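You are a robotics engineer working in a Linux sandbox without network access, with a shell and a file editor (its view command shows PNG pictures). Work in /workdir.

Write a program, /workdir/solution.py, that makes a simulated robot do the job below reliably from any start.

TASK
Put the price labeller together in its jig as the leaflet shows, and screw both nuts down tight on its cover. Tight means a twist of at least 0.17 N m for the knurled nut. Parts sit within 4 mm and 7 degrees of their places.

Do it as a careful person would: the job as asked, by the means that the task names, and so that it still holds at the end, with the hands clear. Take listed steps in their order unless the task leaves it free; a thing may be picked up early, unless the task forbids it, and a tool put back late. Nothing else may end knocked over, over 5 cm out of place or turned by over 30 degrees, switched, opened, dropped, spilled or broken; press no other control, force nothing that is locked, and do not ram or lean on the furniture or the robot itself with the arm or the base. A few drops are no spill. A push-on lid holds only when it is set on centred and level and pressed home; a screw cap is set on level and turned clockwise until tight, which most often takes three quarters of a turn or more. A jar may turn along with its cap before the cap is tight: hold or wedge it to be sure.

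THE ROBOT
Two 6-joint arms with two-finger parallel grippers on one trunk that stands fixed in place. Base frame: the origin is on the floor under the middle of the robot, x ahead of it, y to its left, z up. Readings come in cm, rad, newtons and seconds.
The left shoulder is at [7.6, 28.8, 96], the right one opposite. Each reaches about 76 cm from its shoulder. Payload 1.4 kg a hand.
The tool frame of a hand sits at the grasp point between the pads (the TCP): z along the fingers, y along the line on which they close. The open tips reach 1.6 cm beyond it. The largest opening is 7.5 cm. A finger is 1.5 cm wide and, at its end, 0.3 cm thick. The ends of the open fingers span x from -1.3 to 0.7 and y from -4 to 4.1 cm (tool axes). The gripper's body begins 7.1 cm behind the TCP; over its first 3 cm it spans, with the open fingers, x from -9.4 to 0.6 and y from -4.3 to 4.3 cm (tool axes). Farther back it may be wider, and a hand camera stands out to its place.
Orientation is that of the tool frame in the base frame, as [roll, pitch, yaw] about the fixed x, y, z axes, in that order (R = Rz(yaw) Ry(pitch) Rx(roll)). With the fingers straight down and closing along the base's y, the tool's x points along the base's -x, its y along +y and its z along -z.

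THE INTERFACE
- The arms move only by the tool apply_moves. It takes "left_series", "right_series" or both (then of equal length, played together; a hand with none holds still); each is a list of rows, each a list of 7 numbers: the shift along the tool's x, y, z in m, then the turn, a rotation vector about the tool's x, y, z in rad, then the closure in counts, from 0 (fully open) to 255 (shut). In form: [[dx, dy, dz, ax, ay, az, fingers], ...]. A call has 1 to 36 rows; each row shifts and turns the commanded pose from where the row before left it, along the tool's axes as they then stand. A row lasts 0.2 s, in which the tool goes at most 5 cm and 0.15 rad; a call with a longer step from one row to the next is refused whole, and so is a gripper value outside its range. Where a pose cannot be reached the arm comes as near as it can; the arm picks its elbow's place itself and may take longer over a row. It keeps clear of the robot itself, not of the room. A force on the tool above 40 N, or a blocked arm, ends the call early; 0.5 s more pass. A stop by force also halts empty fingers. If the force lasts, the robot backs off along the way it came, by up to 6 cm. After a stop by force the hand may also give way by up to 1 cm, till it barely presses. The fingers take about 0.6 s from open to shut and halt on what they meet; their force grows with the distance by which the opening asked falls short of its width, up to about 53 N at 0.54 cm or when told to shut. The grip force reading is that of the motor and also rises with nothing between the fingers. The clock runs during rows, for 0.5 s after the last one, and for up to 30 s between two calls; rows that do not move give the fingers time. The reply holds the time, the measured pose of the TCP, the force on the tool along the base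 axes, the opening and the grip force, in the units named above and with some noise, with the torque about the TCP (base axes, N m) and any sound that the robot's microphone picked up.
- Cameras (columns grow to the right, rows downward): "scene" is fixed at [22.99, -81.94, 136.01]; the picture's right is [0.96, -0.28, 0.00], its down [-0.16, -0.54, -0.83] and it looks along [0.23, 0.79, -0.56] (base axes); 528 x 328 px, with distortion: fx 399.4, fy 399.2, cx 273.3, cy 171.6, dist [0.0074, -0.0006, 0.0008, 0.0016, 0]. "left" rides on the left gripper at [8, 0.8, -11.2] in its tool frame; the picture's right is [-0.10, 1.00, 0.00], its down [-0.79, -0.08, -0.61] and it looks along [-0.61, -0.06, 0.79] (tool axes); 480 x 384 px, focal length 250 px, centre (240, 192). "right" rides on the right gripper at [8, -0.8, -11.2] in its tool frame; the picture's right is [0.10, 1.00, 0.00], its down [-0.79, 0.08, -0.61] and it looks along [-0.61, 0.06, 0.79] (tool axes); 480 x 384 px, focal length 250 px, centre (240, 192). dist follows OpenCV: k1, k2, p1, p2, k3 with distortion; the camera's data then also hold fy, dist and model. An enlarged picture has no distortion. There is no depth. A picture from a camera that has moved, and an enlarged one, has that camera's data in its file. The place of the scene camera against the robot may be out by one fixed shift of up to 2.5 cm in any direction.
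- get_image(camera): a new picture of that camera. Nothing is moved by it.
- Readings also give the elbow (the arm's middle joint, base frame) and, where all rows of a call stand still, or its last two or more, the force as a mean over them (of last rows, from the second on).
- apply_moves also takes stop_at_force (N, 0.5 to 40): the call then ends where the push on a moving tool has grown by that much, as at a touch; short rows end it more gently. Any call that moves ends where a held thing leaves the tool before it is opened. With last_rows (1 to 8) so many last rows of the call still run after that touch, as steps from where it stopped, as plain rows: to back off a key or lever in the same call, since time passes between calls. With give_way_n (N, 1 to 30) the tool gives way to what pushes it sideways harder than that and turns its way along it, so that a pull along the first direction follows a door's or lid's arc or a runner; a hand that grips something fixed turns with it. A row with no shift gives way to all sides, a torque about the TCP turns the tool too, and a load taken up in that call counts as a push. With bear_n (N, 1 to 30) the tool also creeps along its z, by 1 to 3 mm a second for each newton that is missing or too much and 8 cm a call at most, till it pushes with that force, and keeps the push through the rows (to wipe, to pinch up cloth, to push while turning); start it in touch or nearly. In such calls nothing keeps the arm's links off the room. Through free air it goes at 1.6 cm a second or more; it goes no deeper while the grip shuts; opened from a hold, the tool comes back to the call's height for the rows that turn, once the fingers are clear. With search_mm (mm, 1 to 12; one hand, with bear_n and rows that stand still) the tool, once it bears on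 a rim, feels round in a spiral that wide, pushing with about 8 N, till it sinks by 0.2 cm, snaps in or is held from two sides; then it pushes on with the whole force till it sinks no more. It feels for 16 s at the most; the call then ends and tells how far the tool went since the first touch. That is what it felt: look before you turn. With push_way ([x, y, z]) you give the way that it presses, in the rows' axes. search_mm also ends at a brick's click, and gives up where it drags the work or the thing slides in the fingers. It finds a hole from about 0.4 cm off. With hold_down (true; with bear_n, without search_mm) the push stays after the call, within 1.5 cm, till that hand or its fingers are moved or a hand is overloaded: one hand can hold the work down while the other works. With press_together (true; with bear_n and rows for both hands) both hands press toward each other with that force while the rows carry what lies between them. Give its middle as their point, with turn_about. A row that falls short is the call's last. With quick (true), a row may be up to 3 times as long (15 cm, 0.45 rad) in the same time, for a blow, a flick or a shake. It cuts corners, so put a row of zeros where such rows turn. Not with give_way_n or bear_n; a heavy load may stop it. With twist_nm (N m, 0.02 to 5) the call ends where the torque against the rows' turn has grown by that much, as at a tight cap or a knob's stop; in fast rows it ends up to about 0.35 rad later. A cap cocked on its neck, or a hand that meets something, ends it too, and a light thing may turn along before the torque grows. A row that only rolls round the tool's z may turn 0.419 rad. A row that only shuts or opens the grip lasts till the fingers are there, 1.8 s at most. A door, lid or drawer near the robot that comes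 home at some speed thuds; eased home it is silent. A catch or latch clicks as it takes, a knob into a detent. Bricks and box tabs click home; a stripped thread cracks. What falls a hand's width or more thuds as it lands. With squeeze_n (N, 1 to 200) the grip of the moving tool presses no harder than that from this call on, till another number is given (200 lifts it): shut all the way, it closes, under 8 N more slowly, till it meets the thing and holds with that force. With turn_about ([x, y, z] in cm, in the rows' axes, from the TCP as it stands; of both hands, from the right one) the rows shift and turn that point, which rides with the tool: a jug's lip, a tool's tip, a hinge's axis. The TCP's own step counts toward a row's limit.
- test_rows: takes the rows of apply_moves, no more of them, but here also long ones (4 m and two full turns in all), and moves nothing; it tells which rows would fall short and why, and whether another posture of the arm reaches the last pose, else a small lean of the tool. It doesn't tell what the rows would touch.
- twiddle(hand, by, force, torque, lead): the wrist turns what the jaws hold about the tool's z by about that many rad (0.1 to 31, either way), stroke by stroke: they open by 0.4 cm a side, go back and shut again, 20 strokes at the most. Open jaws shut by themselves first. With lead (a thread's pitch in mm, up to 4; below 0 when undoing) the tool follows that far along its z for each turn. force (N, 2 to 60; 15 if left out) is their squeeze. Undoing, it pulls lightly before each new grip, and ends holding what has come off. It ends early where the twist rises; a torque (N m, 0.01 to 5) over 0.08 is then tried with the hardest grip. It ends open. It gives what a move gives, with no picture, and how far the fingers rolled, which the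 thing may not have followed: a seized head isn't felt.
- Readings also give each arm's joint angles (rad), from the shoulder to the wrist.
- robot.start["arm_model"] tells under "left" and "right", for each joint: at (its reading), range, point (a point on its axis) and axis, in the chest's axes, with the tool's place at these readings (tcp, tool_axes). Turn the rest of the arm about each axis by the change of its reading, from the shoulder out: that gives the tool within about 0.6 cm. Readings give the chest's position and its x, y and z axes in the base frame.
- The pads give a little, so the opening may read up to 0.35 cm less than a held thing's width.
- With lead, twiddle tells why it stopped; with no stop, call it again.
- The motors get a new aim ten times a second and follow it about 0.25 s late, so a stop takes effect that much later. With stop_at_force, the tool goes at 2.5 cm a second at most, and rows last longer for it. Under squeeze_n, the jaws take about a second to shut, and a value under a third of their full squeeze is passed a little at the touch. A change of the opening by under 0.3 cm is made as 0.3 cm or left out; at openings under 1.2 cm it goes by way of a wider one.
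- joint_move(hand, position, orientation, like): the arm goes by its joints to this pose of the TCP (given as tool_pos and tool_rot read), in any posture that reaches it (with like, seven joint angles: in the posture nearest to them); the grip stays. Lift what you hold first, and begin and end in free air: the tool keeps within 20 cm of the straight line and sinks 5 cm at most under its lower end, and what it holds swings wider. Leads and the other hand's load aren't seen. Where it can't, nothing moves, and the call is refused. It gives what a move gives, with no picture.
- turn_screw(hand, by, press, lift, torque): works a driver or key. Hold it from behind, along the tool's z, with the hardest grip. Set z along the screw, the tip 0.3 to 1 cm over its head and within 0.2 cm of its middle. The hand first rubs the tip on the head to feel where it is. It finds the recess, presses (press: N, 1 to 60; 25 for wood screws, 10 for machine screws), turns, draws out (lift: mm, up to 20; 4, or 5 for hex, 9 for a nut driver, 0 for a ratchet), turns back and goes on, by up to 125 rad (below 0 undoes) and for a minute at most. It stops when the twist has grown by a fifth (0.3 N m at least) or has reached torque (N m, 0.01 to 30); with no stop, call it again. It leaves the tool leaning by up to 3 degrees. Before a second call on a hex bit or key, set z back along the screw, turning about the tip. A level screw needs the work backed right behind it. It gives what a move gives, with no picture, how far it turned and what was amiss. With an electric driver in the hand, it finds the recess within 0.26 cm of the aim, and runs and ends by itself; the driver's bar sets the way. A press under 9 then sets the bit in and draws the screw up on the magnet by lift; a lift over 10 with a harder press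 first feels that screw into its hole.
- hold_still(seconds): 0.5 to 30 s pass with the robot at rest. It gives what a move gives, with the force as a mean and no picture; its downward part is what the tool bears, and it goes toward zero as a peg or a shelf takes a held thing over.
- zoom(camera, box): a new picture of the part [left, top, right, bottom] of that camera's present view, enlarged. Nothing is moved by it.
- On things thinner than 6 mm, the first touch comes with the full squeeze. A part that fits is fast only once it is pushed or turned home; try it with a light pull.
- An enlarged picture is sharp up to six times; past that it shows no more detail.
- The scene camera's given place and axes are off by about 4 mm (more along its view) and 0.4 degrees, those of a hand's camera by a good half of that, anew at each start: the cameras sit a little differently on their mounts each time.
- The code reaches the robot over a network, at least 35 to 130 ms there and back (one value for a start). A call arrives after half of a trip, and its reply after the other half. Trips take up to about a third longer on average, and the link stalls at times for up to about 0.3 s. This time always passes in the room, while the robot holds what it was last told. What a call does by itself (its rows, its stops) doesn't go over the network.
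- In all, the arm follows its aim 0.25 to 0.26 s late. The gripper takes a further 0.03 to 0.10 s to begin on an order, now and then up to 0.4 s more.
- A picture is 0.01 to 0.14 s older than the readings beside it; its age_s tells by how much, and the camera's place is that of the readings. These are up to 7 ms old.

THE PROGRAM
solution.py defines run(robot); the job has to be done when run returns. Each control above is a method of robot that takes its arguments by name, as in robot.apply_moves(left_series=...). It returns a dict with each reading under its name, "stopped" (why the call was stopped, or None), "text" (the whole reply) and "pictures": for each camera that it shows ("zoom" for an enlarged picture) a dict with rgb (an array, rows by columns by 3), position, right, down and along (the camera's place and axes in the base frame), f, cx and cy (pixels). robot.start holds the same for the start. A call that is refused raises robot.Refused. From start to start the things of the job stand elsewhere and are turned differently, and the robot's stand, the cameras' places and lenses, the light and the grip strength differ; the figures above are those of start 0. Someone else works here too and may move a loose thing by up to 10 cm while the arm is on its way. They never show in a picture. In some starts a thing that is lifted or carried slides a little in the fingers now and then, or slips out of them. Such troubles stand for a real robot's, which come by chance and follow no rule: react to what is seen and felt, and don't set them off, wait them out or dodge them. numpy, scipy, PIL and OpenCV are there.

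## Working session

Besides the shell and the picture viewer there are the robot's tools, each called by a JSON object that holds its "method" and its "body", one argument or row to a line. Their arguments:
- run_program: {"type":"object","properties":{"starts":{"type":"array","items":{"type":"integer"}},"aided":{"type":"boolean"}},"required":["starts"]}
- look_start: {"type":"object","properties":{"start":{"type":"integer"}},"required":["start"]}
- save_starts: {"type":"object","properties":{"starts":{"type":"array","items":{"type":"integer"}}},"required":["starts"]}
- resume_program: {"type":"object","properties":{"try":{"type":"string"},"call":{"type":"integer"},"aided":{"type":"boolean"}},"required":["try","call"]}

Start 0 reads:
time_s: 0.0
left_tool_pos: [24.76, 11.48, 102.45]
left_tool_rot: [-3.136, -0.002, 3.138]
left_contact_force: [0.3, 0.1, -0.6]
left_wrist_torque: [0.02, -0.02, 0.0]
left_width: 7.5
left_finger_force: 0.1
left_joint angles: [0.672, 0.103, 0.0, 1.539, 1.497, 1.567, 0.668]
left_elbow: [9.69, 27.09, 122.3]
right_tool_pos: [25.25, -10.23, 102.54]
right_tool_rot: [3.135, -0.002, -3.138]
right_contact_force: [0.4, 0.3, -0.2]
right_wrist_torque: [0.01, -0.01, 0.04]
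right_width: 7.5
right_finger_force: 0.1
right_joint angles: [0.693, 0.15, 0.0, 1.484, 1.504, 1.566, 0.689]
right_elbow: [10.6, -26.2, 122.09]
chest position: [-0.02, -0.01, 96.01]
chest axes: [[1.0, 0.0, 0.0], [0.0, 1.0, 0.0], [0.0, 0.0, 1.0]]
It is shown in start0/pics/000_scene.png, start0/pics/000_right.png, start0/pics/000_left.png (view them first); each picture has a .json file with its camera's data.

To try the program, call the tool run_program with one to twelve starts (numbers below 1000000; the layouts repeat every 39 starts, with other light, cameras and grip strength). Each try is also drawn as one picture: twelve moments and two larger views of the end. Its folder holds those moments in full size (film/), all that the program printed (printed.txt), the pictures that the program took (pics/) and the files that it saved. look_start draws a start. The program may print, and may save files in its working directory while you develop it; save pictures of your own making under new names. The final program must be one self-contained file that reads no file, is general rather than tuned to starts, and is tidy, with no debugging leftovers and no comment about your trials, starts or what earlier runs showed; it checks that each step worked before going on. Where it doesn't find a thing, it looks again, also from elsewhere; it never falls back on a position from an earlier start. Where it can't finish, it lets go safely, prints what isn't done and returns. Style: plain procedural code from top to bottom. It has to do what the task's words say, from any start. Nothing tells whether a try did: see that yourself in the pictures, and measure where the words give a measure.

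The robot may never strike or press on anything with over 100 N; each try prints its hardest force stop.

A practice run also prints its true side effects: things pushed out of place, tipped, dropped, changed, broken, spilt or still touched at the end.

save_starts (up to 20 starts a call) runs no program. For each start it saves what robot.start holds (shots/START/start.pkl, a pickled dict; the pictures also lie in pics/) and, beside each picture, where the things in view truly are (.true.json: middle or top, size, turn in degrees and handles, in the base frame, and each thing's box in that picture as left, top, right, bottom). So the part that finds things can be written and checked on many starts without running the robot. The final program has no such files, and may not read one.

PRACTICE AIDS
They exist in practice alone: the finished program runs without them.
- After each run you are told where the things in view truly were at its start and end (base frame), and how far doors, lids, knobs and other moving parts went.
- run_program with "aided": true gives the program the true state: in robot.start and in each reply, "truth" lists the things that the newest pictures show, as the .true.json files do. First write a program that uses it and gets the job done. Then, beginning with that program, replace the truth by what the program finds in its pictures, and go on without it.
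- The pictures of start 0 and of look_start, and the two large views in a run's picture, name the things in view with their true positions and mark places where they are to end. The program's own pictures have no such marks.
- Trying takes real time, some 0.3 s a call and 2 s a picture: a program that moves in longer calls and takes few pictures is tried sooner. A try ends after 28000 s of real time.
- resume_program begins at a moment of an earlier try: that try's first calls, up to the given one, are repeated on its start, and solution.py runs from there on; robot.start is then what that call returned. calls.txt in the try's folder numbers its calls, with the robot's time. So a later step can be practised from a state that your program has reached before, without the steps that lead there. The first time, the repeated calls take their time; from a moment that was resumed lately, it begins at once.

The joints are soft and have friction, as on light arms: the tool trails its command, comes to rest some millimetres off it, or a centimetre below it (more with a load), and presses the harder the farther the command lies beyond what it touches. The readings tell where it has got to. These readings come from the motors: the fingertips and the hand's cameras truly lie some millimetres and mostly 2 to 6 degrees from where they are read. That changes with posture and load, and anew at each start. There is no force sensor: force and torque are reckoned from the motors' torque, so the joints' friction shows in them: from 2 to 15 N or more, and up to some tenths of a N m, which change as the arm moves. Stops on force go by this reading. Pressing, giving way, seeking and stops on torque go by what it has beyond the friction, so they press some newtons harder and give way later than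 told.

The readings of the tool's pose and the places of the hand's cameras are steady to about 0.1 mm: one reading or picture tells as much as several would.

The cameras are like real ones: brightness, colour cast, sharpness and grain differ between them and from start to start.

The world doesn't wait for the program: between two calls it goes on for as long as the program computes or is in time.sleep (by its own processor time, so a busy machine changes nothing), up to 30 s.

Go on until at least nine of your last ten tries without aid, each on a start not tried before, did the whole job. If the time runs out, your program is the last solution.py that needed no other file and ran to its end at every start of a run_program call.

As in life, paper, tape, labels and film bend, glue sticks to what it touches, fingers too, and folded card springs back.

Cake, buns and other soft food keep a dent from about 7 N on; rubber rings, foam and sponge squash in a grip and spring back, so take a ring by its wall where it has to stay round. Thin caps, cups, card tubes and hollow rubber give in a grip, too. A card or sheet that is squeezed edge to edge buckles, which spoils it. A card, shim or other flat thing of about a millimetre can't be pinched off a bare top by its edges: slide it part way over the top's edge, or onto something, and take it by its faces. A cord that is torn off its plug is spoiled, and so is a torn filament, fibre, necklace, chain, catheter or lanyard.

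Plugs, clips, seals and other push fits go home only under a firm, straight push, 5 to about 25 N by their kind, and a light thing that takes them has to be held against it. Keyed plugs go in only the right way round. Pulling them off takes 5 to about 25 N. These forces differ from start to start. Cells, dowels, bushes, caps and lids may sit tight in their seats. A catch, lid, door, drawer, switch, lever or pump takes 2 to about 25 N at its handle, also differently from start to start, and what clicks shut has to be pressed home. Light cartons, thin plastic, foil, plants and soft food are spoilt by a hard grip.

```bash
cd /workdir; ls -laR . | head -50; cat start0/pics/*.json; nproc; python3 -V; pip list 2>/dev/null | head -50
```

```text
.:
total 16
drwxr-xr-x  4 agent agent 4096 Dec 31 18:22 .
drwxr-xr-x 22 root  root  4096 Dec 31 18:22 ..
drwxr-xr-x  2 agent agent 4096 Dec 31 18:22 pics
drwxr-xr-x  3 agent agent 4096 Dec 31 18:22 start0

./pics:
total 8
drwxr-xr-x 2 agent agent 4096 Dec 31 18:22 .
drwxr-xr-x 4 agent agent 4096 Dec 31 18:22 ..

./start0:
total 12
drwxr-xr-x 3 agent agent 4096 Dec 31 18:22 .
drwxr-xr-x 4 agent agent 4096 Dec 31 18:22 ..
drwxr-xr-x 2 agent agent 4096 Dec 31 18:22 pics

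./start0/pics:
total 824
drwxr-xr-x 2 agent agent   4096 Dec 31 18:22 .
drwxr-xr-x 3 agent agent   4096 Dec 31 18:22 ..
-rw-r--r-- 1 agent agent    196 Jan  1  1970 000_left.json
-rw-r--r-- 1 agent agent 251562 Jan  1  1970 000_left.png
-rw-r--r-- 1 agent agent    195 Jan  1  1970 000_right.json
-rw-r--r-- 1 agent agent 311037 Jan  1  1970 000_right.png
-rw-r--r-- 1 agent agent    275 Jan  1  1970 000_scene.json
-rw-r--r-- 1 agent agent 256033 Jan  1  1970 000_scene.png
{"position": [16.84, 12.29, 113.73], "right": [0.102, 0.9948, -0.0056], "down": [0.7871, -0.0772, 0.612], "along": [0.6083, -0.0668, -0.7908], "f": 249.8, "cx": 240.0, "cy": 192.0, "age_s": 0.104}{"position": [17.3, -11.19, 113.74], "right": [-0.1001, 0.995, 0.0054], "down": [0.7874, 0.0759, 0.6118], "along": [0.6083, 0.0655, -0.7909], "f": 249.8, "cx": 240.0, "cy": 192.0, "age_s": 0.095}{"position": [22.99, -81.94, 136.01], "right": [0.9595, -0.2819, 0.0], "down": [-0.1584, -0.5391, -0.8272], "along": [0.2332, 0.7936, -0.5619], "f": 399.4, "cx": 273.3, "cy": 171.6, "fy": 399.2, "dist": [0.0074, -0.0006, 0.0008, 0.0016, 0], "model": "radial", "age_s": 0.097}2
Python 3.13.15
```

View /workdir/start0/pics/000_scene.png

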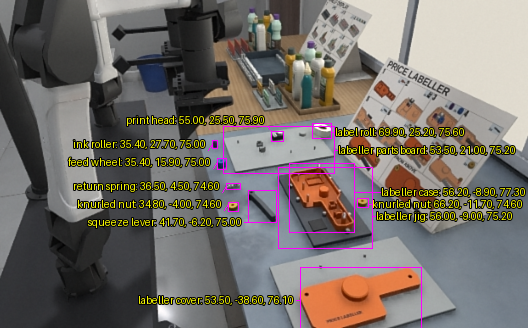

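View /workdir/start0/pics/000_right.png

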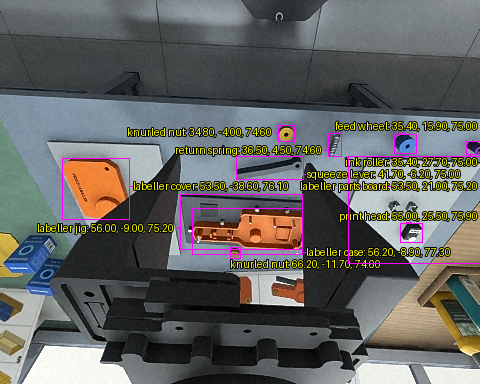

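View /workdir/start0/pics/000_left.png

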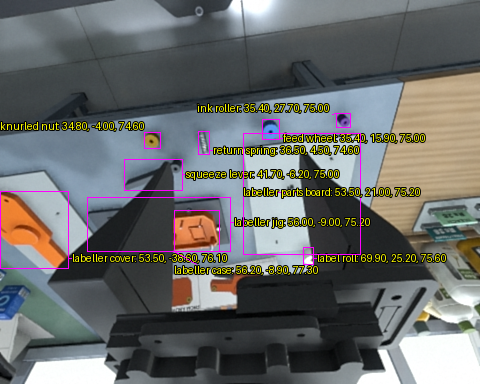

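{"method": "save_starts", "body": {
  "starts": [0,1,2,3,4,5,6,7,8,9,10,11,12,13,14,15,16,17,18,19]
}}

```text
shots/0: start.pkl, pics/000_scene.true.json, pics/000_right.true.json, pics/000_left.true.json
shots/1: start.pkl, pics/000_scene.true.json, pics/000_right.true.json, pics/000_left.true.json
shots/2: start.pkl, pics/000_scene.true.json, pics/000_right.true.json, pics/000_left.true.json
shots/3: start.pkl, pics/000_scene.true.json, pics/000_right.true.json, pics/000_left.true.json
shots/4: start.pkl, pics/000_scene.true.json, pics/000_right.true.json, pics/000_left.true.json
shots/5: start.pkl, pics/000_scene.true.json, pics/000_right.true.json, pics/000_left.true.json
shots/6: start.pkl, pics/000_scene.true.json, pics/000_right.true.json, pics/000_left.true.json
shots/7: start.pkl, pics/000_scene.true.json, pics/000_right.true.json, pics/000_left.true.json
shots/8: start.pkl, pics/000_scene.true.json, pics/000_right.true.json, pics/000_left.true.json
shots/9: start.pkl, pics/000_scene.true.json, pics/000_right.true.json, pics/000_left.true.json
shots/10: start.pkl, pics/000_scene.true.json, pics/000_right.true.json, pics/000_left.true.json
shots/11: start.pkl, pics/000_scene.true.json, pics/000_right.true.json, pics/000_left.true.json
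shots/12: start.pkl, pics/000_scene.true.json, pics/000_right.true.json, pics/000_left.true.json
shots/13: start.pkl, pics/000_scene.true.json, pics/000_right.true.json, pics/000_left.true.json
shots/14: start.pkl, pics/000_scene.true.json, pics/000_right.true.json, pics/000_left.true.json
shots/15: start.pkl, pics/000_scene.true.json, pics/000_right.true.json, pics/000_left.true.json
shots/16: start.pkl, pics/000_scene.true.json, pics/000_right.true.json, pics/000_left.true.json
shots/17: start.pkl, pics/000_scene.true.json, pics/000_right.true.json, pics/000_left.true.json
shots/18: start.pkl, pics/000_scene.true.json, pics/000_right.true.json, pics/000_left.true.json
shots/19: start.pkl, pics/000_scene.true.json, pics/000_right.true.json, pics/000_left.true.json
```

```bash
cd /workdir; cat > solution.py <<'EOF'
import numpy as np
def run(robot):
    print(robot.start.keys())
    print(robot.start['text'])
    print(robot.start['arm_model'])
    for box in ([340,50,528,240],[360,55,460,145],[430,80,528,170],[340,110,440,200],[410,140,510,235],[270,160,380,250],[205,115,345,180],[205,170,285,230],[265,245,445,328]):
        r=robot.zoom(camera='scene',box=box)
        print(r['text'], r['pictures']['zoom']['rgb'].shape)
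    for box in ([175,185,310,260],[225,115,345,190],[375,125,480,250],[45,135,165,230]):
        r=robot.zoom(camera='right',box=box)
        print(r['text'], r['pictures']['zoom']['rgb'].shape)
EOF
```

```text
(no output)
```

{"method": "run_program", "body": {
  "starts": [0],
  "aided": true
}}

```text
start 0: the program ran to its end; ended at 2 s after 13 calls; force stops 0; side effects: none; picture: runs/002_start0/film.png
truly, at the start (base frame, cm): label roll middle [69.9, 25.2, 75.6], turned -19.0 degrees; feed wheel middle [35.4, 15.9, 75.0], turned -136.0 degrees; ink roller middle [35.4, 27.7, 75.0], turned 15.0 degrees; print head middle [55.0, 25.5, 75.9], turned -90.0 degrees; return spring middle [36.5, 4.5, 74.6], turned 179.0 degrees; squeeze lever middle [41.7, -6.2, 75.0], turned -68.0 degrees; labeller cover middle [53.5, -38.6, 76.1], turned 1.0 degrees; knurled nut middle [34.8, -4.0, 74.6], turned -125.0 degrees; knurled nut middle [66.2, -11.7, 74.6], turned -49.0 degrees; labeller case middle [56.2, -8.9, 77.3], turned -90.0 degrees; labeller jig middle [56.0, -9.0, 75.2], turned -90.0 degrees; labeller parts board middle [53.5, 21.0, 75.2], turned -90.0 degrees
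truly, at the end (base frame, cm): label roll middle [69.9, 25.2, 75.6], turned -19.0 degrees; feed wheel middle [35.4, 15.9, 75.0], turned -136.0 degrees; ink roller middle [35.4, 27.7, 75.0], turned 15.0 degrees; print head middle [55.0, 25.5, 75.9], turned -90.0 degrees; return spring middle [36.5, 4.5, 74.6], turned 179.0 degrees; squeeze lever middle [41.7, -6.2, 75.0], turned -68.0 degrees; labeller cover middle [53.5, -38.6, 76.1], turned 1.0 degrees; knurled nut middle [34.8, -4.0, 74.6], turned -125.0 degrees; knurled nut middle [66.2, -11.7, 74.6], turned -49.0 degrees; labeller case middle [56.2, -8.9, 77.3], turned -90.0 degrees; labeller jig middle [56.0, -9.0, 75.2], turned -90.0 degrees; labeller parts board middle [53.5, 21.0, 75.2], turned -90.0 degrees
1, -0.01, 0.04]
right_width: 7.5
right_finger_force: 0.1
right_joint angles: [0.693, 0.15, 0.0, 1.484, 1.504, 1.566, 0.689]
right_elbow: [10.6, -26.2, 122.09]
chest position: [-0.02, -0.01, 96.01]
chest axes: [[1.0, 0.0, 0.0], [0.0, 1.0, 0.0], [0.0, 0.0, 1.0]]
{'left': {'at': [0.67248, 0.10367, 0.0, 1.53903, 1.49697, 1.56643, 0.66916], 'range': [[-2.58309, 3.01942], [-1.53589, 2.05949], [0.0, 0.0], [0.03491, 3.05433], [-1.53589, 1.53589], [0.03491, 3.10669], [-2.05949, 2.05949]], 'point': [[6.0, 30.0, -4.09], [7.56, 28.75, 0.0], [7.56, 28.75, 0.0], [9.7, 27.05, 26.26], [29.15, 11.56, 30.48], [32.26, 9.09, 23.09], [29.16, 11.54, 19.55]], 'axis': [[0.0, 0.0, -1.0], [0.623, 0.7823, 0.0], [0.0, 0.0, 0.0], [0.623, 0.7823, 0.0], [0.623, 0.7823, 0.0], [0.7823, -0.6229, 0.0021], [0.0011, 0.0047, 1.0]], 'slides': [False, False, False, False, False, False, False], 'tcp': [24.75, 11.49, 6.46], 'tool_axes': [[-1.0, 0.0034, 0.0011], [0.0034, 1.0, -0.0047], [-0.0011, -0.0047, -1.0]]}, 'right': {'at': [0.69324, 0.14992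, 0.0, 1.4837, 1.50517, 1.56504, 0.68958], 'range': [[-2.58309, 3.01942], [-1.53589, 2.05949], [0.0, 0.0], [0.03491, 3.05433], [-1.53589, 1.53589], [0.03491, 3.10669], [-2.05949, 2.05949]], 'point': [[6.0, -30.0, -4.09], [7.54, -28.72, 0.0], [7.54, -28.72, 0.0], [10.57, -26.2, 26.1], [29.67, -10.34, 30.56], [32.72, -7.8, 23.17], [29.68, -10.3, 19.63]], 'axis': [[0.0, 0.0, 1.0], [-0.639, 0.7692, 0.0], [0.0, 0.0, 0.0], [-0.639, 0.7692, 0.0], [-0.639, 0.7692, 0.0], [-0.7692, -0.639, -0.003], [-0.0014, 0.0063, -1.0]], 'slides': [False, False, False, False, False, False, False], 'tcp': [25.26, -10.24, 6.53], 'tool_axes': [[-1.0, -0.0037, 0.0014], [-0.0036, 1.0, 0.0063], [-0.0014, 0.0063, -1.0]]}}
1.73 times; it has an f, cx and cy of its own (328, 528, 3)
3.65 times; it has an f, cx and cy of its own (328, 528, 3)
3.65 times; it has an f, cx and cy of its own (328, 528, 3)
3.65 times; it has an f, cx and cy of its own (328, 528, 3)
3.46 times; it has an f, cx and cy of its own (328, 528, 3)
3.65 times; it has an f, cx and cy of its own (328, 528, 3)
3.77 times; it has an f, cx and cy of its own (328, 528, 3)
5.47 times; it has an f, cx and cy of its own (328, 528, 3)
2.94 times; it has an f, cx and cy of its own (328, 528, 3)
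3.56 times; it has an f, cx and cy of its own (384, 480, 3)
4.00 times; it has an f, cx and cy of its own (384, 480, 3)
3.07 times; it has an f, cx and cy of its own (384, 480, 3)
4.00 times; it has an f, cx and cy of its own (384, 480, 3)
```

```bash
cd /workdir; ls -R runs/002_start0 | head -60; cat runs/002_start0/printed.txt | head -40; cat shots/0/pics/000_scene.true.json; ls -R shots/0
```

```text
runs/002_start0:
calls.txt
film
film.png
pics
printed.txt
solution.py

runs/002_start0/film:
00_0s.png
01_0s.png
02_0s.png
03_0s.png
04_0s.png
05_0s.png
06_2s.png
07_2s.png
08_2s.png
09_2s.png
10_2s.png
11_2s.png

runs/002_start0/pics:
000_left.json
000_left.png
000_right.json
000_right.png
000_scene.json
000_scene.png
001_zoom.json
001_zoom.png
002_zoom.json
002_zoom.png
003_zoom.json
003_zoom.png
004_zoom.json
004_zoom.png
005_zoom.json
005_zoom.png
006_zoom.json
006_zoom.png
007_zoom.json
007_zoom.png
008_zoom.json
008_zoom.png
009_zoom.json
009_zoom.png
010_zoom.json
010_zoom.png
011_zoom.json
011_zoom.png
012_zoom.json
012_zoom.png
013_zoom.json
013_zoom.png
dict_keys(['stopped', 'text', 'time_s', 'left_tool_pos', 'left_tool_rot', 'left_contact_force', 'left_wrist_torque', 'left_width', 'left_finger_force', 'left_joint angles', 'left_elbow', 'right_tool_pos', 'right_tool_rot', 'right_contact_force', 'right_wrist_torque', 'right_width', 'right_finger_force', 'right_joint angles', 'right_elbow', 'chest position', 'chest axes', 'truth', 'pictures', 'arm_model'])
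time_s: 0.0
left_tool_pos: [24.76, 11.48, 102.45]
left_tool_rot: [-3.136, -0.002, 3.138]
left_contact_force: [0.3, 0.1, -0.6]
left_wrist_torque: [0.02, -0.02, 0.0]
left_width: 7.5
left_finger_force: 0.1
left_joint angles: [0.672, 0.103, 0.0, 1.539, 1.497, 1.567, 0.668]
left_elbow: [9.69, 27.09, 122.3]
right_tool_pos: [25.25, -10.23, 102.54]
right_tool_rot: [3.135, -0.002, -3.138]
right_contact_force: [0.4, 0.3, -0.2]
right_wrist_torque: [0.01, -0.01, 0.04]
right_width: 7.5
right_finger_force: 0.1
right_joint angles: [0.693, 0.15, 0.0, 1.484, 1.504, 1.566, 0.689]
right_elbow: [10.6, -26.2, 122.09]
chest position: [-0.02, -0.01, 96.01]
chest axes: [[1.0, 0.0, 0.0], [0.0, 1.0, 0.0], [0.0, 0.0, 1.0]]
{'left': {'at': [0.67248, 0.10367, 0.0, 1.53903, 1.49697, 1.56643, 0.66916], 'range': [[-2.58309, 3.01942], [-1.53589, 2.05949], [0.0, 0.0], [0.03491, 3.05433], [-1.53589, 1.53589], [0.03491, 3.10669], [-2.05949, 2.05949]], 'point': [[6.0, 30.0, -4.09], [7.56, 28.75, 0.0], [7.56, 28.75, 0.0], [9.7, 27.05, 26.26], [29.15, 11.56, 30.48], [32.26, 9.09, 23.09], [29.16, 11.54, 19.55]], 'axis': [[0.0, 0.0, -1.0], [0.623, 0.7823, 0.0], [0.0, 0.0, 0.0], [0.623, 0.7823, 0.0], [0.623, 0.7823, 0.0], [0.7823, -0.6229, 0.0021], [0.0011, 0.0047, 1.0]], 'slides': [False, False, False, False, False, False, False], 'tcp': [24.75, 11.49, 6.46], 'tool_axes': [[-1.0, 0.0034, 0.0011], [0.0034, 1.0, -0.0047], [-0.0011, -0.0047, -1.0]]}, 'right': {'at': [0.69324, 0.14992, 0.0, 1.4837, 1.50517, 1.56504, 0.68958], 'range': [[-2.58309, 3.01942], [-1.53589, 2.05949], [0.0, 0.0], [0.03491, 3.05433], [-1.53589, 1.53589], [0.03491, 3.10669], [-2.05949, 2.05949]], 'point': [[6.0, -30.0, -4.09], [7.54, -28.72, 0.0], [7.54, -28.72, 0.0], [10.57, -26.2, 26.1], [29.67, -10.34, 30.56], [32.72, -7.8, 23.17], [29.68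, -10.3, 19.63]], 'axis': [[0.0, 0.0, 1.0], [-0.639, 0.7692, 0.0], [0.0, 0.0, 0.0], [-0.639, 0.7692, 0.0], [-0.639, 0.7692, 0.0], [-0.7692, -0.639, -0.003], [-0.0014, 0.0063, -1.0]], 'slides': [False, False, False, False, False, False, False], 'tcp': [25.26, -10.24, 6.53], 'tool_axes': [[-1.0, -0.0037, 0.0014], [-0.0036, 1.0, 0.0063], [-0.0014, 0.0063, -1.0]]}}
1.73 times; it has an f, cx and cy of its own (328, 528, 3)
3.65 times; it has an f, cx and cy of its own (328, 528, 3)
3.65 times; it has an f, cx and cy of its own (328, 528, 3)
3.65 times; it has an f, cx and cy of its own (328, 528, 3)
3.46 times; it has an f, cx and cy of its own (328, 528, 3)
3.65 times; it has an f, cx and cy of its own (328, 528, 3)
3.77 times; it has an f, cx and cy of its own (328, 528, 3)
5.47 times; it has an f, cx and cy of its own (328, 528, 3)
2.94 times; it has an f, cx and cy of its own (328, 528, 3)
3.56 times; it has an f, cx and cy of its own (384, 480, 3)
4.00 times; it has an f, cx and cy of its own (384, 480, 3)
3.07 times; it has an f, cx and cy of its own (384, 480, 3)
4.00 times; it has an f, cx and cy of its own (384, 480, 3)
{"time_s": 0.0, "things": [{"name": "label roll", "centre": [69.9, 25.2, 75.6], "size": [5.6, 5.6, 2.2], "yaw": -19.0, "tilt": 12, "foot_top_z": [73.8, 77.4], "box": [312, 123, 331, 138]}, {"name": "feed wheel", "centre": [35.4, 15.9, 75.0], "size": [2.6, 2.5, 2.0], "yaw": -136.0, "tilt": 0, "foot_top_z": [74.0, 76.0], "box": [217, 158, 226, 169]}, {"name": "ink roller", "centre": [35.4, 27.7, 75.0], "size": [1.5, 1.5, 2.0], "yaw": 15.0, "tilt": 0, "foot_top_z": [74.0, 76.0], "box": [212, 140, 217, 148]}, {"name": "print head", "centre": [55.0, 25.5, 75.9], "size": [2.4, 3.6, 2.2], "yaw": -90.0, "tilt": 0, "foot_top_z": [74.8, 77.0], "box": [271, 131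, 283, 141]}, {"name": "return spring", "centre": [36.5, 4.5, 74.6], "size": [4.0, 1.2, 1.2], "yaw": 179.0, "tilt": 0, "foot_top_z": [74.0, 75.2], "box": [226, 183, 240, 189]}, {"name": "squeeze lever", "centre": [41.7, -6.2, 75.0], "size": [12.0, 2.5, 2.0], "yaw": -68.0, "tilt": 0, "foot_top_z": [74.0, 76.0], "box": [248, 190, 276, 222]}, {"name": "labeller cover", "centre": [53.5, -38.6, 76.1], "size": [23.9, 10.0, 2.6], "yaw": 1.0, "tilt": 0, "foot_top_z": [74.8, 77.4], "box": [300, 267, 421, 337]}, {"name": "knurled nut", "centre": [34.8, -4.0, 74.6], "size": [2.4, 2.3, 1.2], "yaw": -125.0, "tilt": 0, "foot_top_z": [74.0, 75.2], "box": [228, 202, 238, 211]}, {"name": "knurled nut", "centre": [66.2, -11.7, 74.6], "size": [2.4, 2.3, 1.2], "yaw": -49.0, "tilt": 0, "foot_top_z": [74.0, 75.2], "box": [357, 198, 368, 207]}, {"name": "labeller case", "centre": [56.2, -8.9, 77.3], "size": [23.9, 10.0, 4.0], "yaw": -90.0, "tilt": 0, "foot_top_z": [75.3, 79.3], "box": [289, 163, 354, 232]}, {"name": "labeller jig", "centre": [56.0, -9.0, 75.2], "size": [28.0, 14.0, 2.4], "yaw": -90.0, "tilt": 0, "foot_top_z": [74.0, 76.4], "box": [278, 167, 372, 248]}, {"name": "labeller parts board", "centre": [53.5, 21.0, 75.2], "size": [20.0, 30.0, 2.4], "yaw": -90.0, "tilt": 0, "foot_top_z": [74.0, 76.4], "box": [223, 126, 334, 173]}]}shots/0:
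pics
start.pkl

shots/0/pics:
000_left.json
000_left.png
000_left.true.json
000_right.json
000_right.png
000_right.true.json
000_scene.json
000_scene.png
000_scene.true.json
```

```bash
cd /workdir; cat > mont.py <<'EOF'
import sys
from PIL import Image
def mont(files,out,cols=2,scale=1.0):
    ims=[Image.open(f).convert('RGB') for f in files]
    ims=[i.resize((int(i.width*scale),int(i.height*scale)),Image.LANCZOS) for i in ims]
    w=max(i.width for i in ims);h=max(i.height for i in ims)
    rows=(len(ims)+cols-1)//cols
    M=Image.new('RGB',(w*cols,h*rows))
    for k,i in enumerate(ims): M.paste(i,((k%cols)*w,(k//cols)*h))
    M.save(out)
if __name__=='__main__':
    mont(sys.argv[4:],sys.argv[1],int(sys.argv[2]),float(sys.argv[3]))
EOF
cd runs/002_start0/pics; python3 /workdir/mont.py /tmp/a.png 2 1.7 002_zoom.png 003_zoom.png 004_zoom.png 005_zoom.png;  python3 /workdir/mont.py /tmp/b.png 2 1.7 006_zoom.png 007_zoom.png 008_zoom.png 009_zoom.png; python3 /workdir/mont.py /tmp/c.png 2 1.7 01[0-3]_zoom.png;python3 /workdir/mont.py /tmp/d.png 1 2.5 001_zoom.png
```

```text
(no output)
```

View /tmp/d.png

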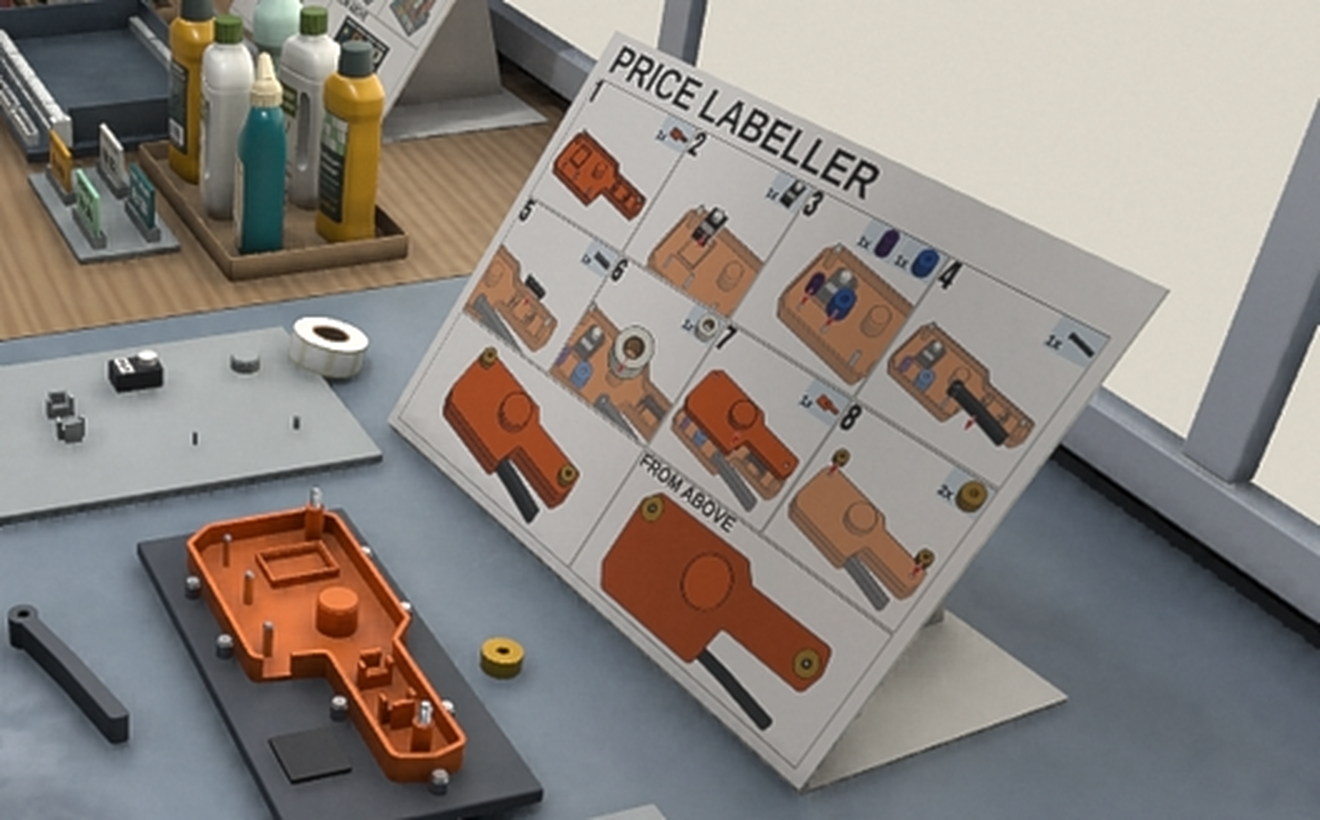

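View /tmp/a.png

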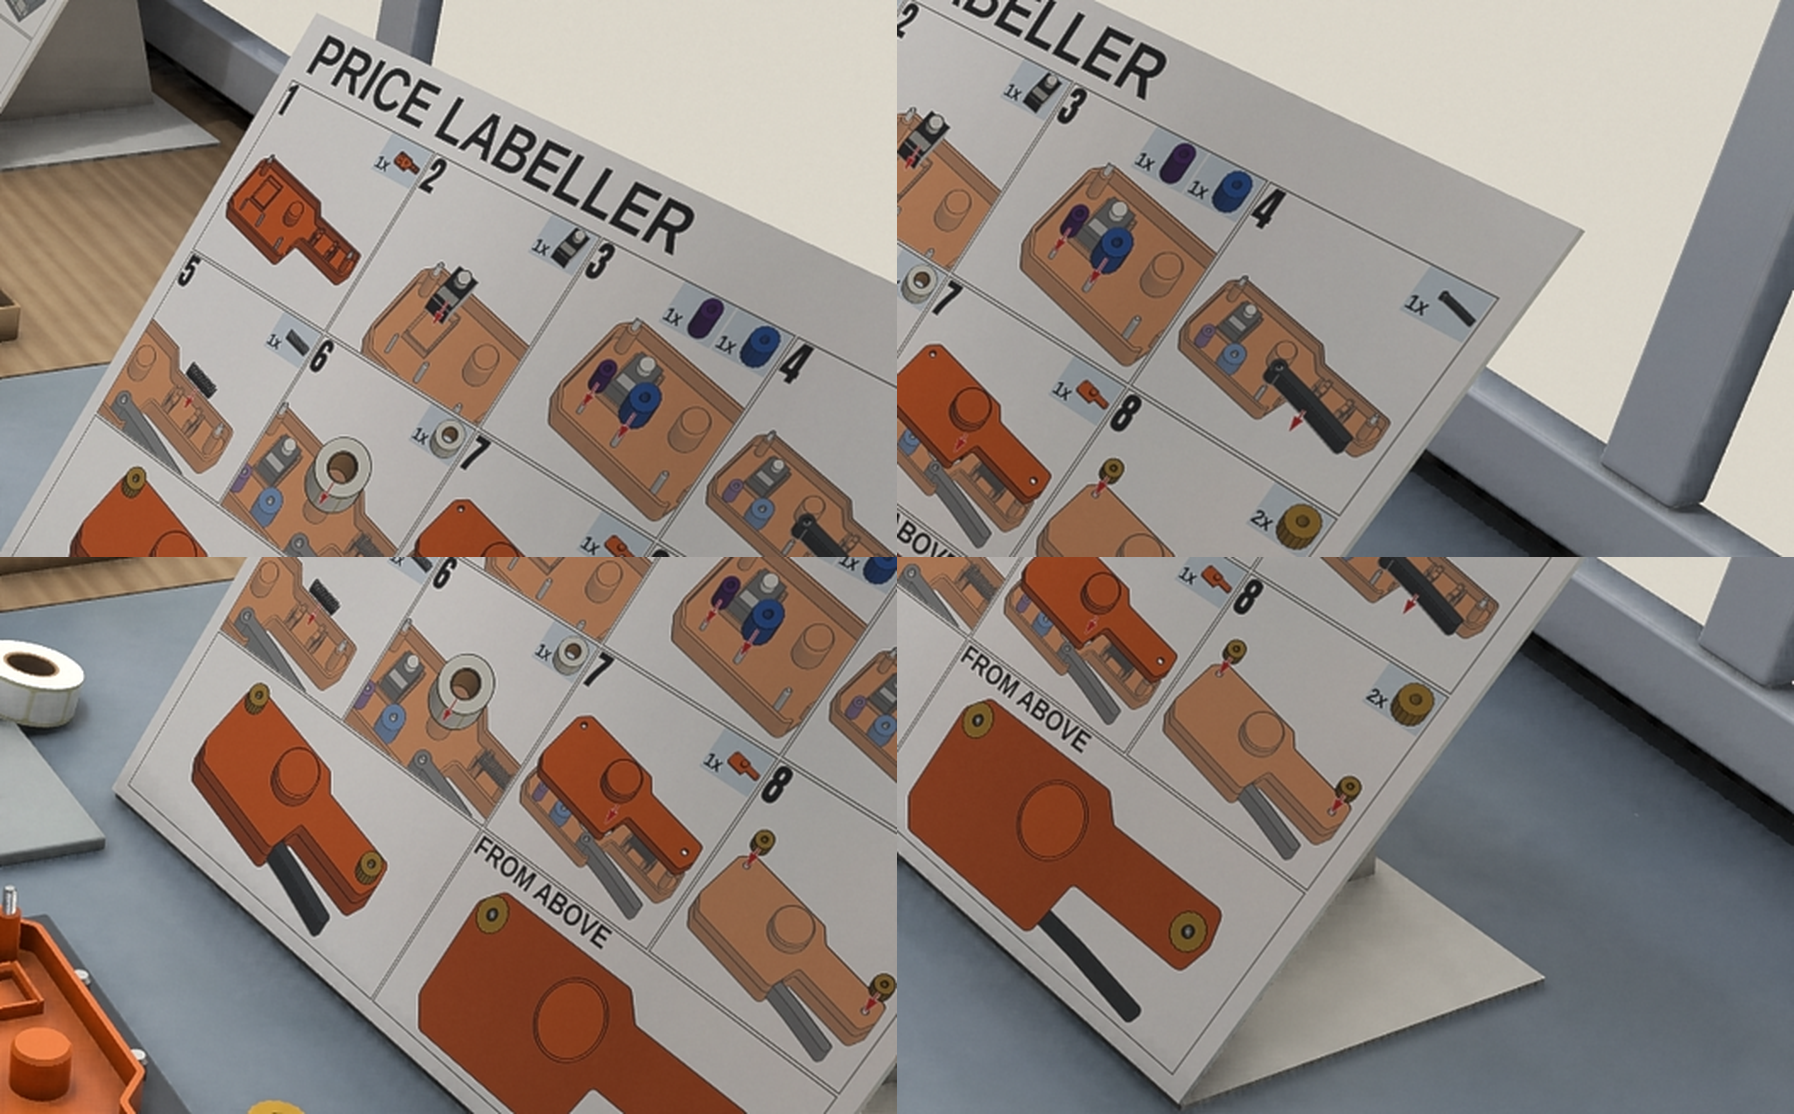

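View /tmp/b.png

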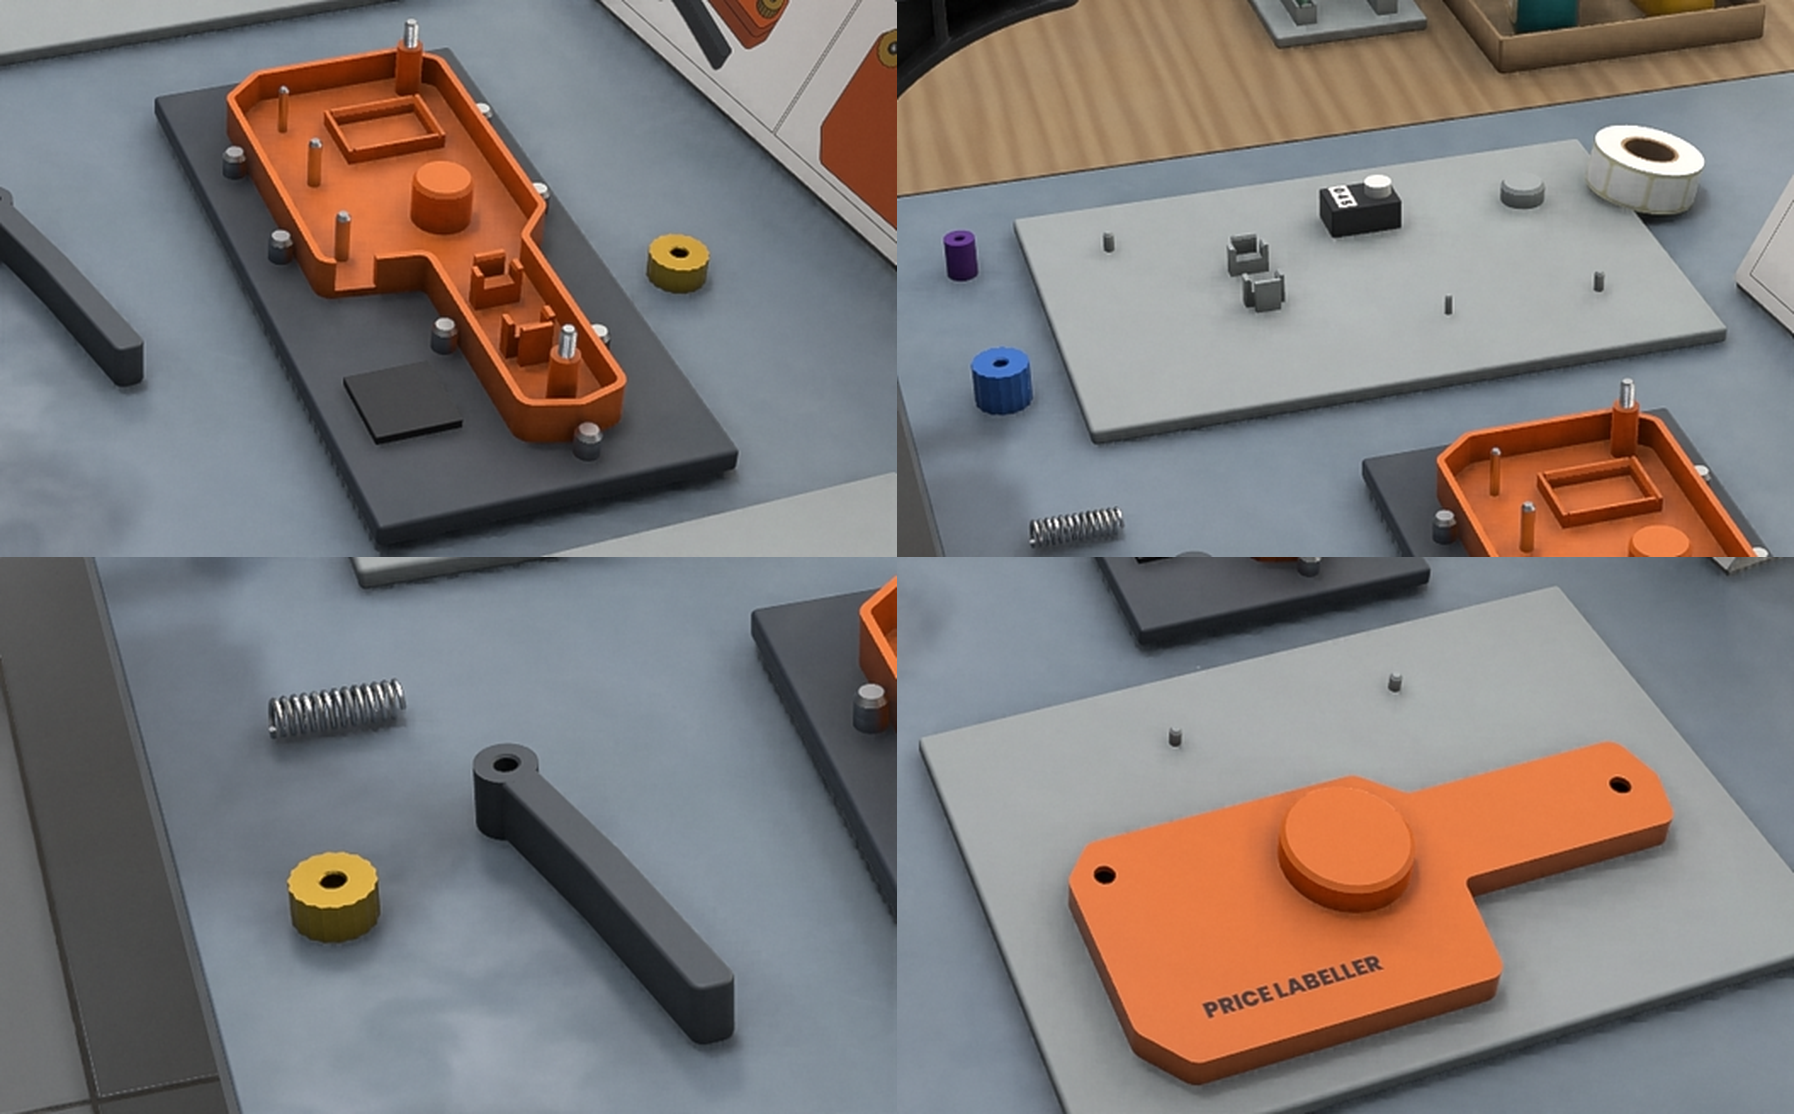

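View /tmp/c.png

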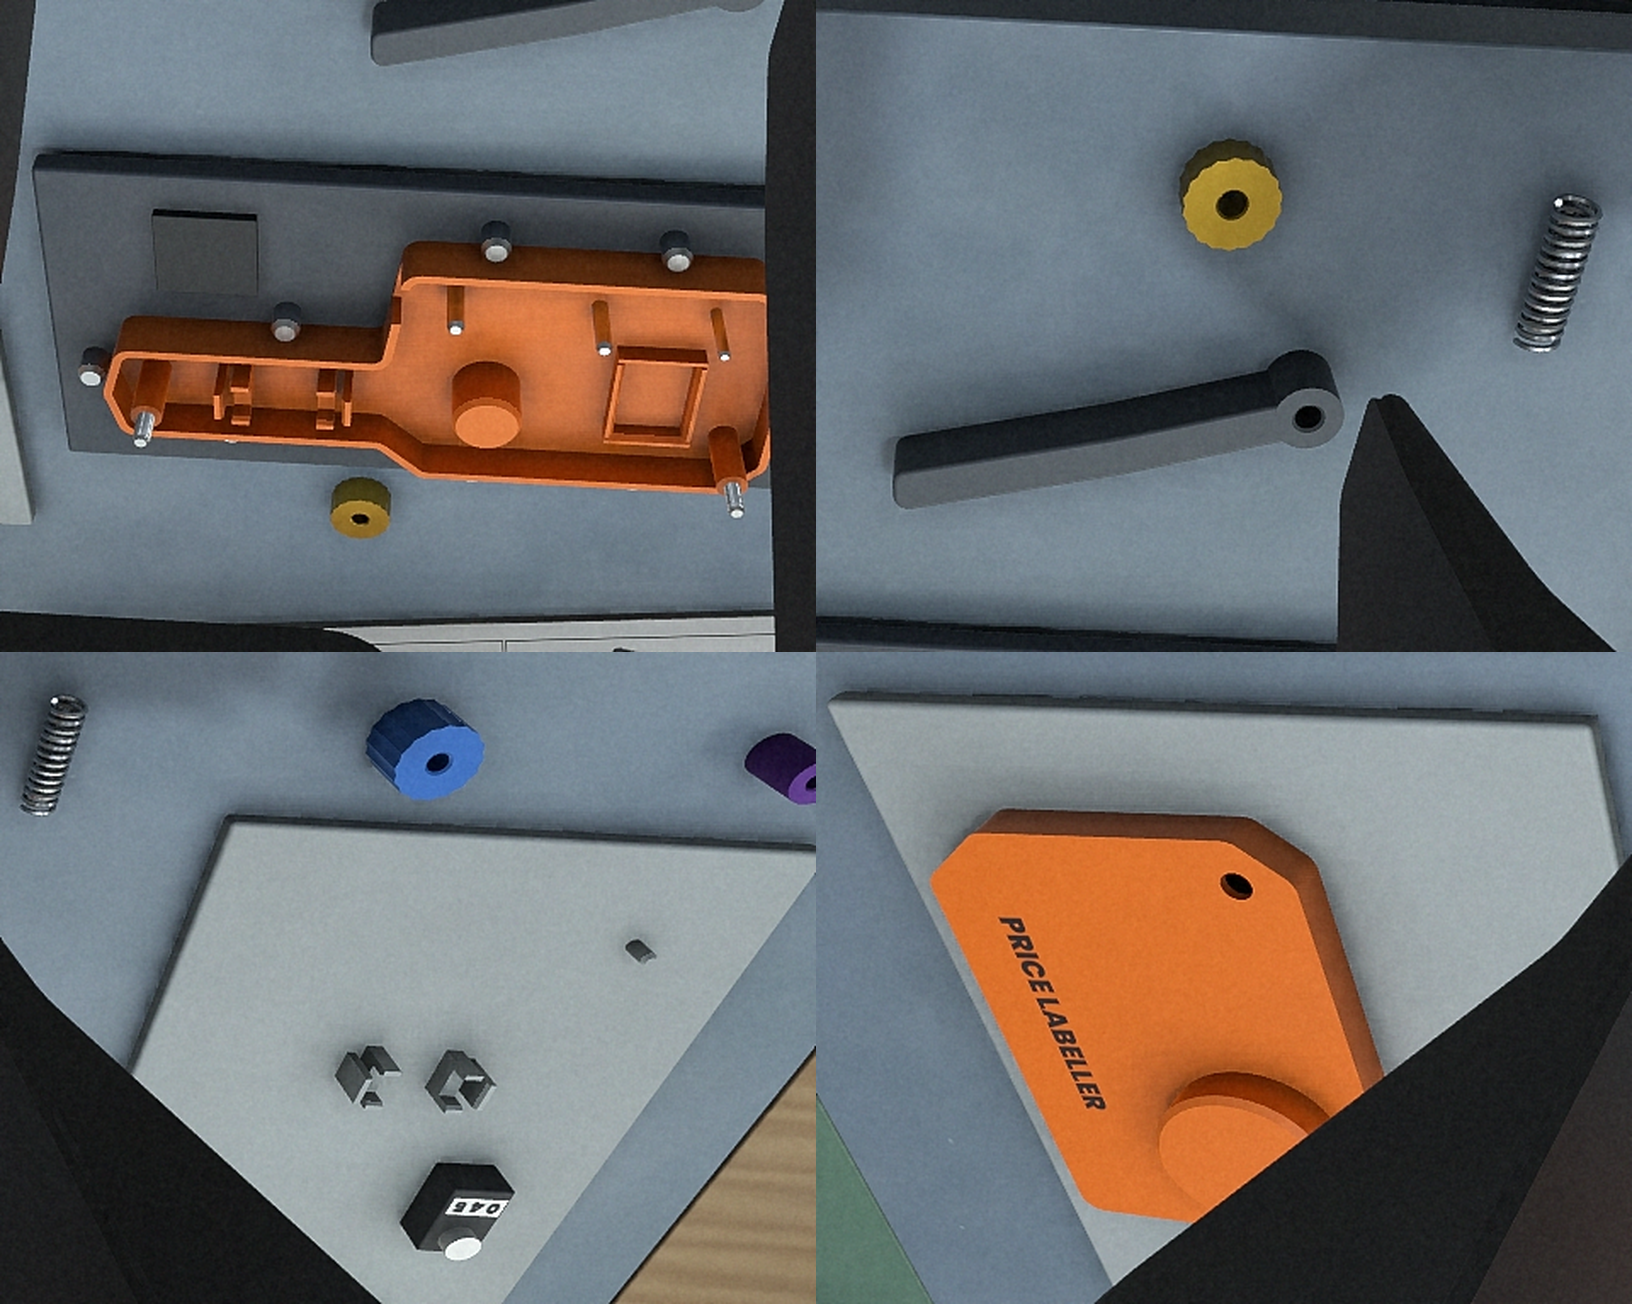

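```bash
cd /workdir
python3 - <<'EOF'
import json,glob,pickle
import numpy as np
for s in range(20):
    T={}
    for c in ('scene','left','right'):
        for t in json.load(open(f'shots/{s}/pics/000_{c}.true.json'))['things']:
            T[(t['name'],tuple(t['centre']))]=t
    st=pickle.load(open(f'shots/{s}/start.pkl','rb'))
    print('==',s,st['pictures']['scene']['position'],st['pictures']['scene']['rgb'].shape,st['chest position'],st['left_tool_pos'],st['right_tool_pos'], st['pictures']['left']['f'])
    print('; '.join(f"{t['name'].split()[-1]} {t['centre']} y{t['yaw']:.0f}"+(f" t{t['tilt']}" if t['tilt'] else '') for t in T.values()))
EOF
python3 mont.py /tmp/a.png 4 0.9 $(for i in $(seq 0 19); do echo shots/$i/pics/000_scene.png; done)
```

```text
== 0 [ 22.99 -81.94 136.01] (328, 528, 3) [-0.02, -0.01, 96.01] [24.76, 11.48, 102.45] [25.25, -10.23, 102.54] 249.8
roll [69.9, 25.2, 75.6] y-19 t12; wheel [35.4, 15.9, 75.0] y-136; roller [35.4, 27.7, 75.0] y15; head [55.0, 25.5, 75.9] y-90; spring [36.5, 4.5, 74.6] y179; lever [41.7, -6.2, 75.0] y-68; cover [53.5, -38.6, 76.1] y1; nut [34.8, -4.0, 74.6] y-125; nut [66.2, -11.7, 74.6] y-49; case [56.2, -8.9, 77.3] y-90; jig [56.0, -9.0, 75.2] y-90; board [53.5, 21.0, 75.2] y-90
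== 1 [ 12.52 -84.74 180.2 ] (328, 528, 3) [0.01, -0.01, 96.0] [23.66, 49.06, 102.91] [28.27, -43.13, 96.81] 249.8Traceback (most recent call last):
  File "<stdin>", line 10, in <module>
  File "<stdin>", line 10, in <genexpr>
KeyError: 'yaw'
```

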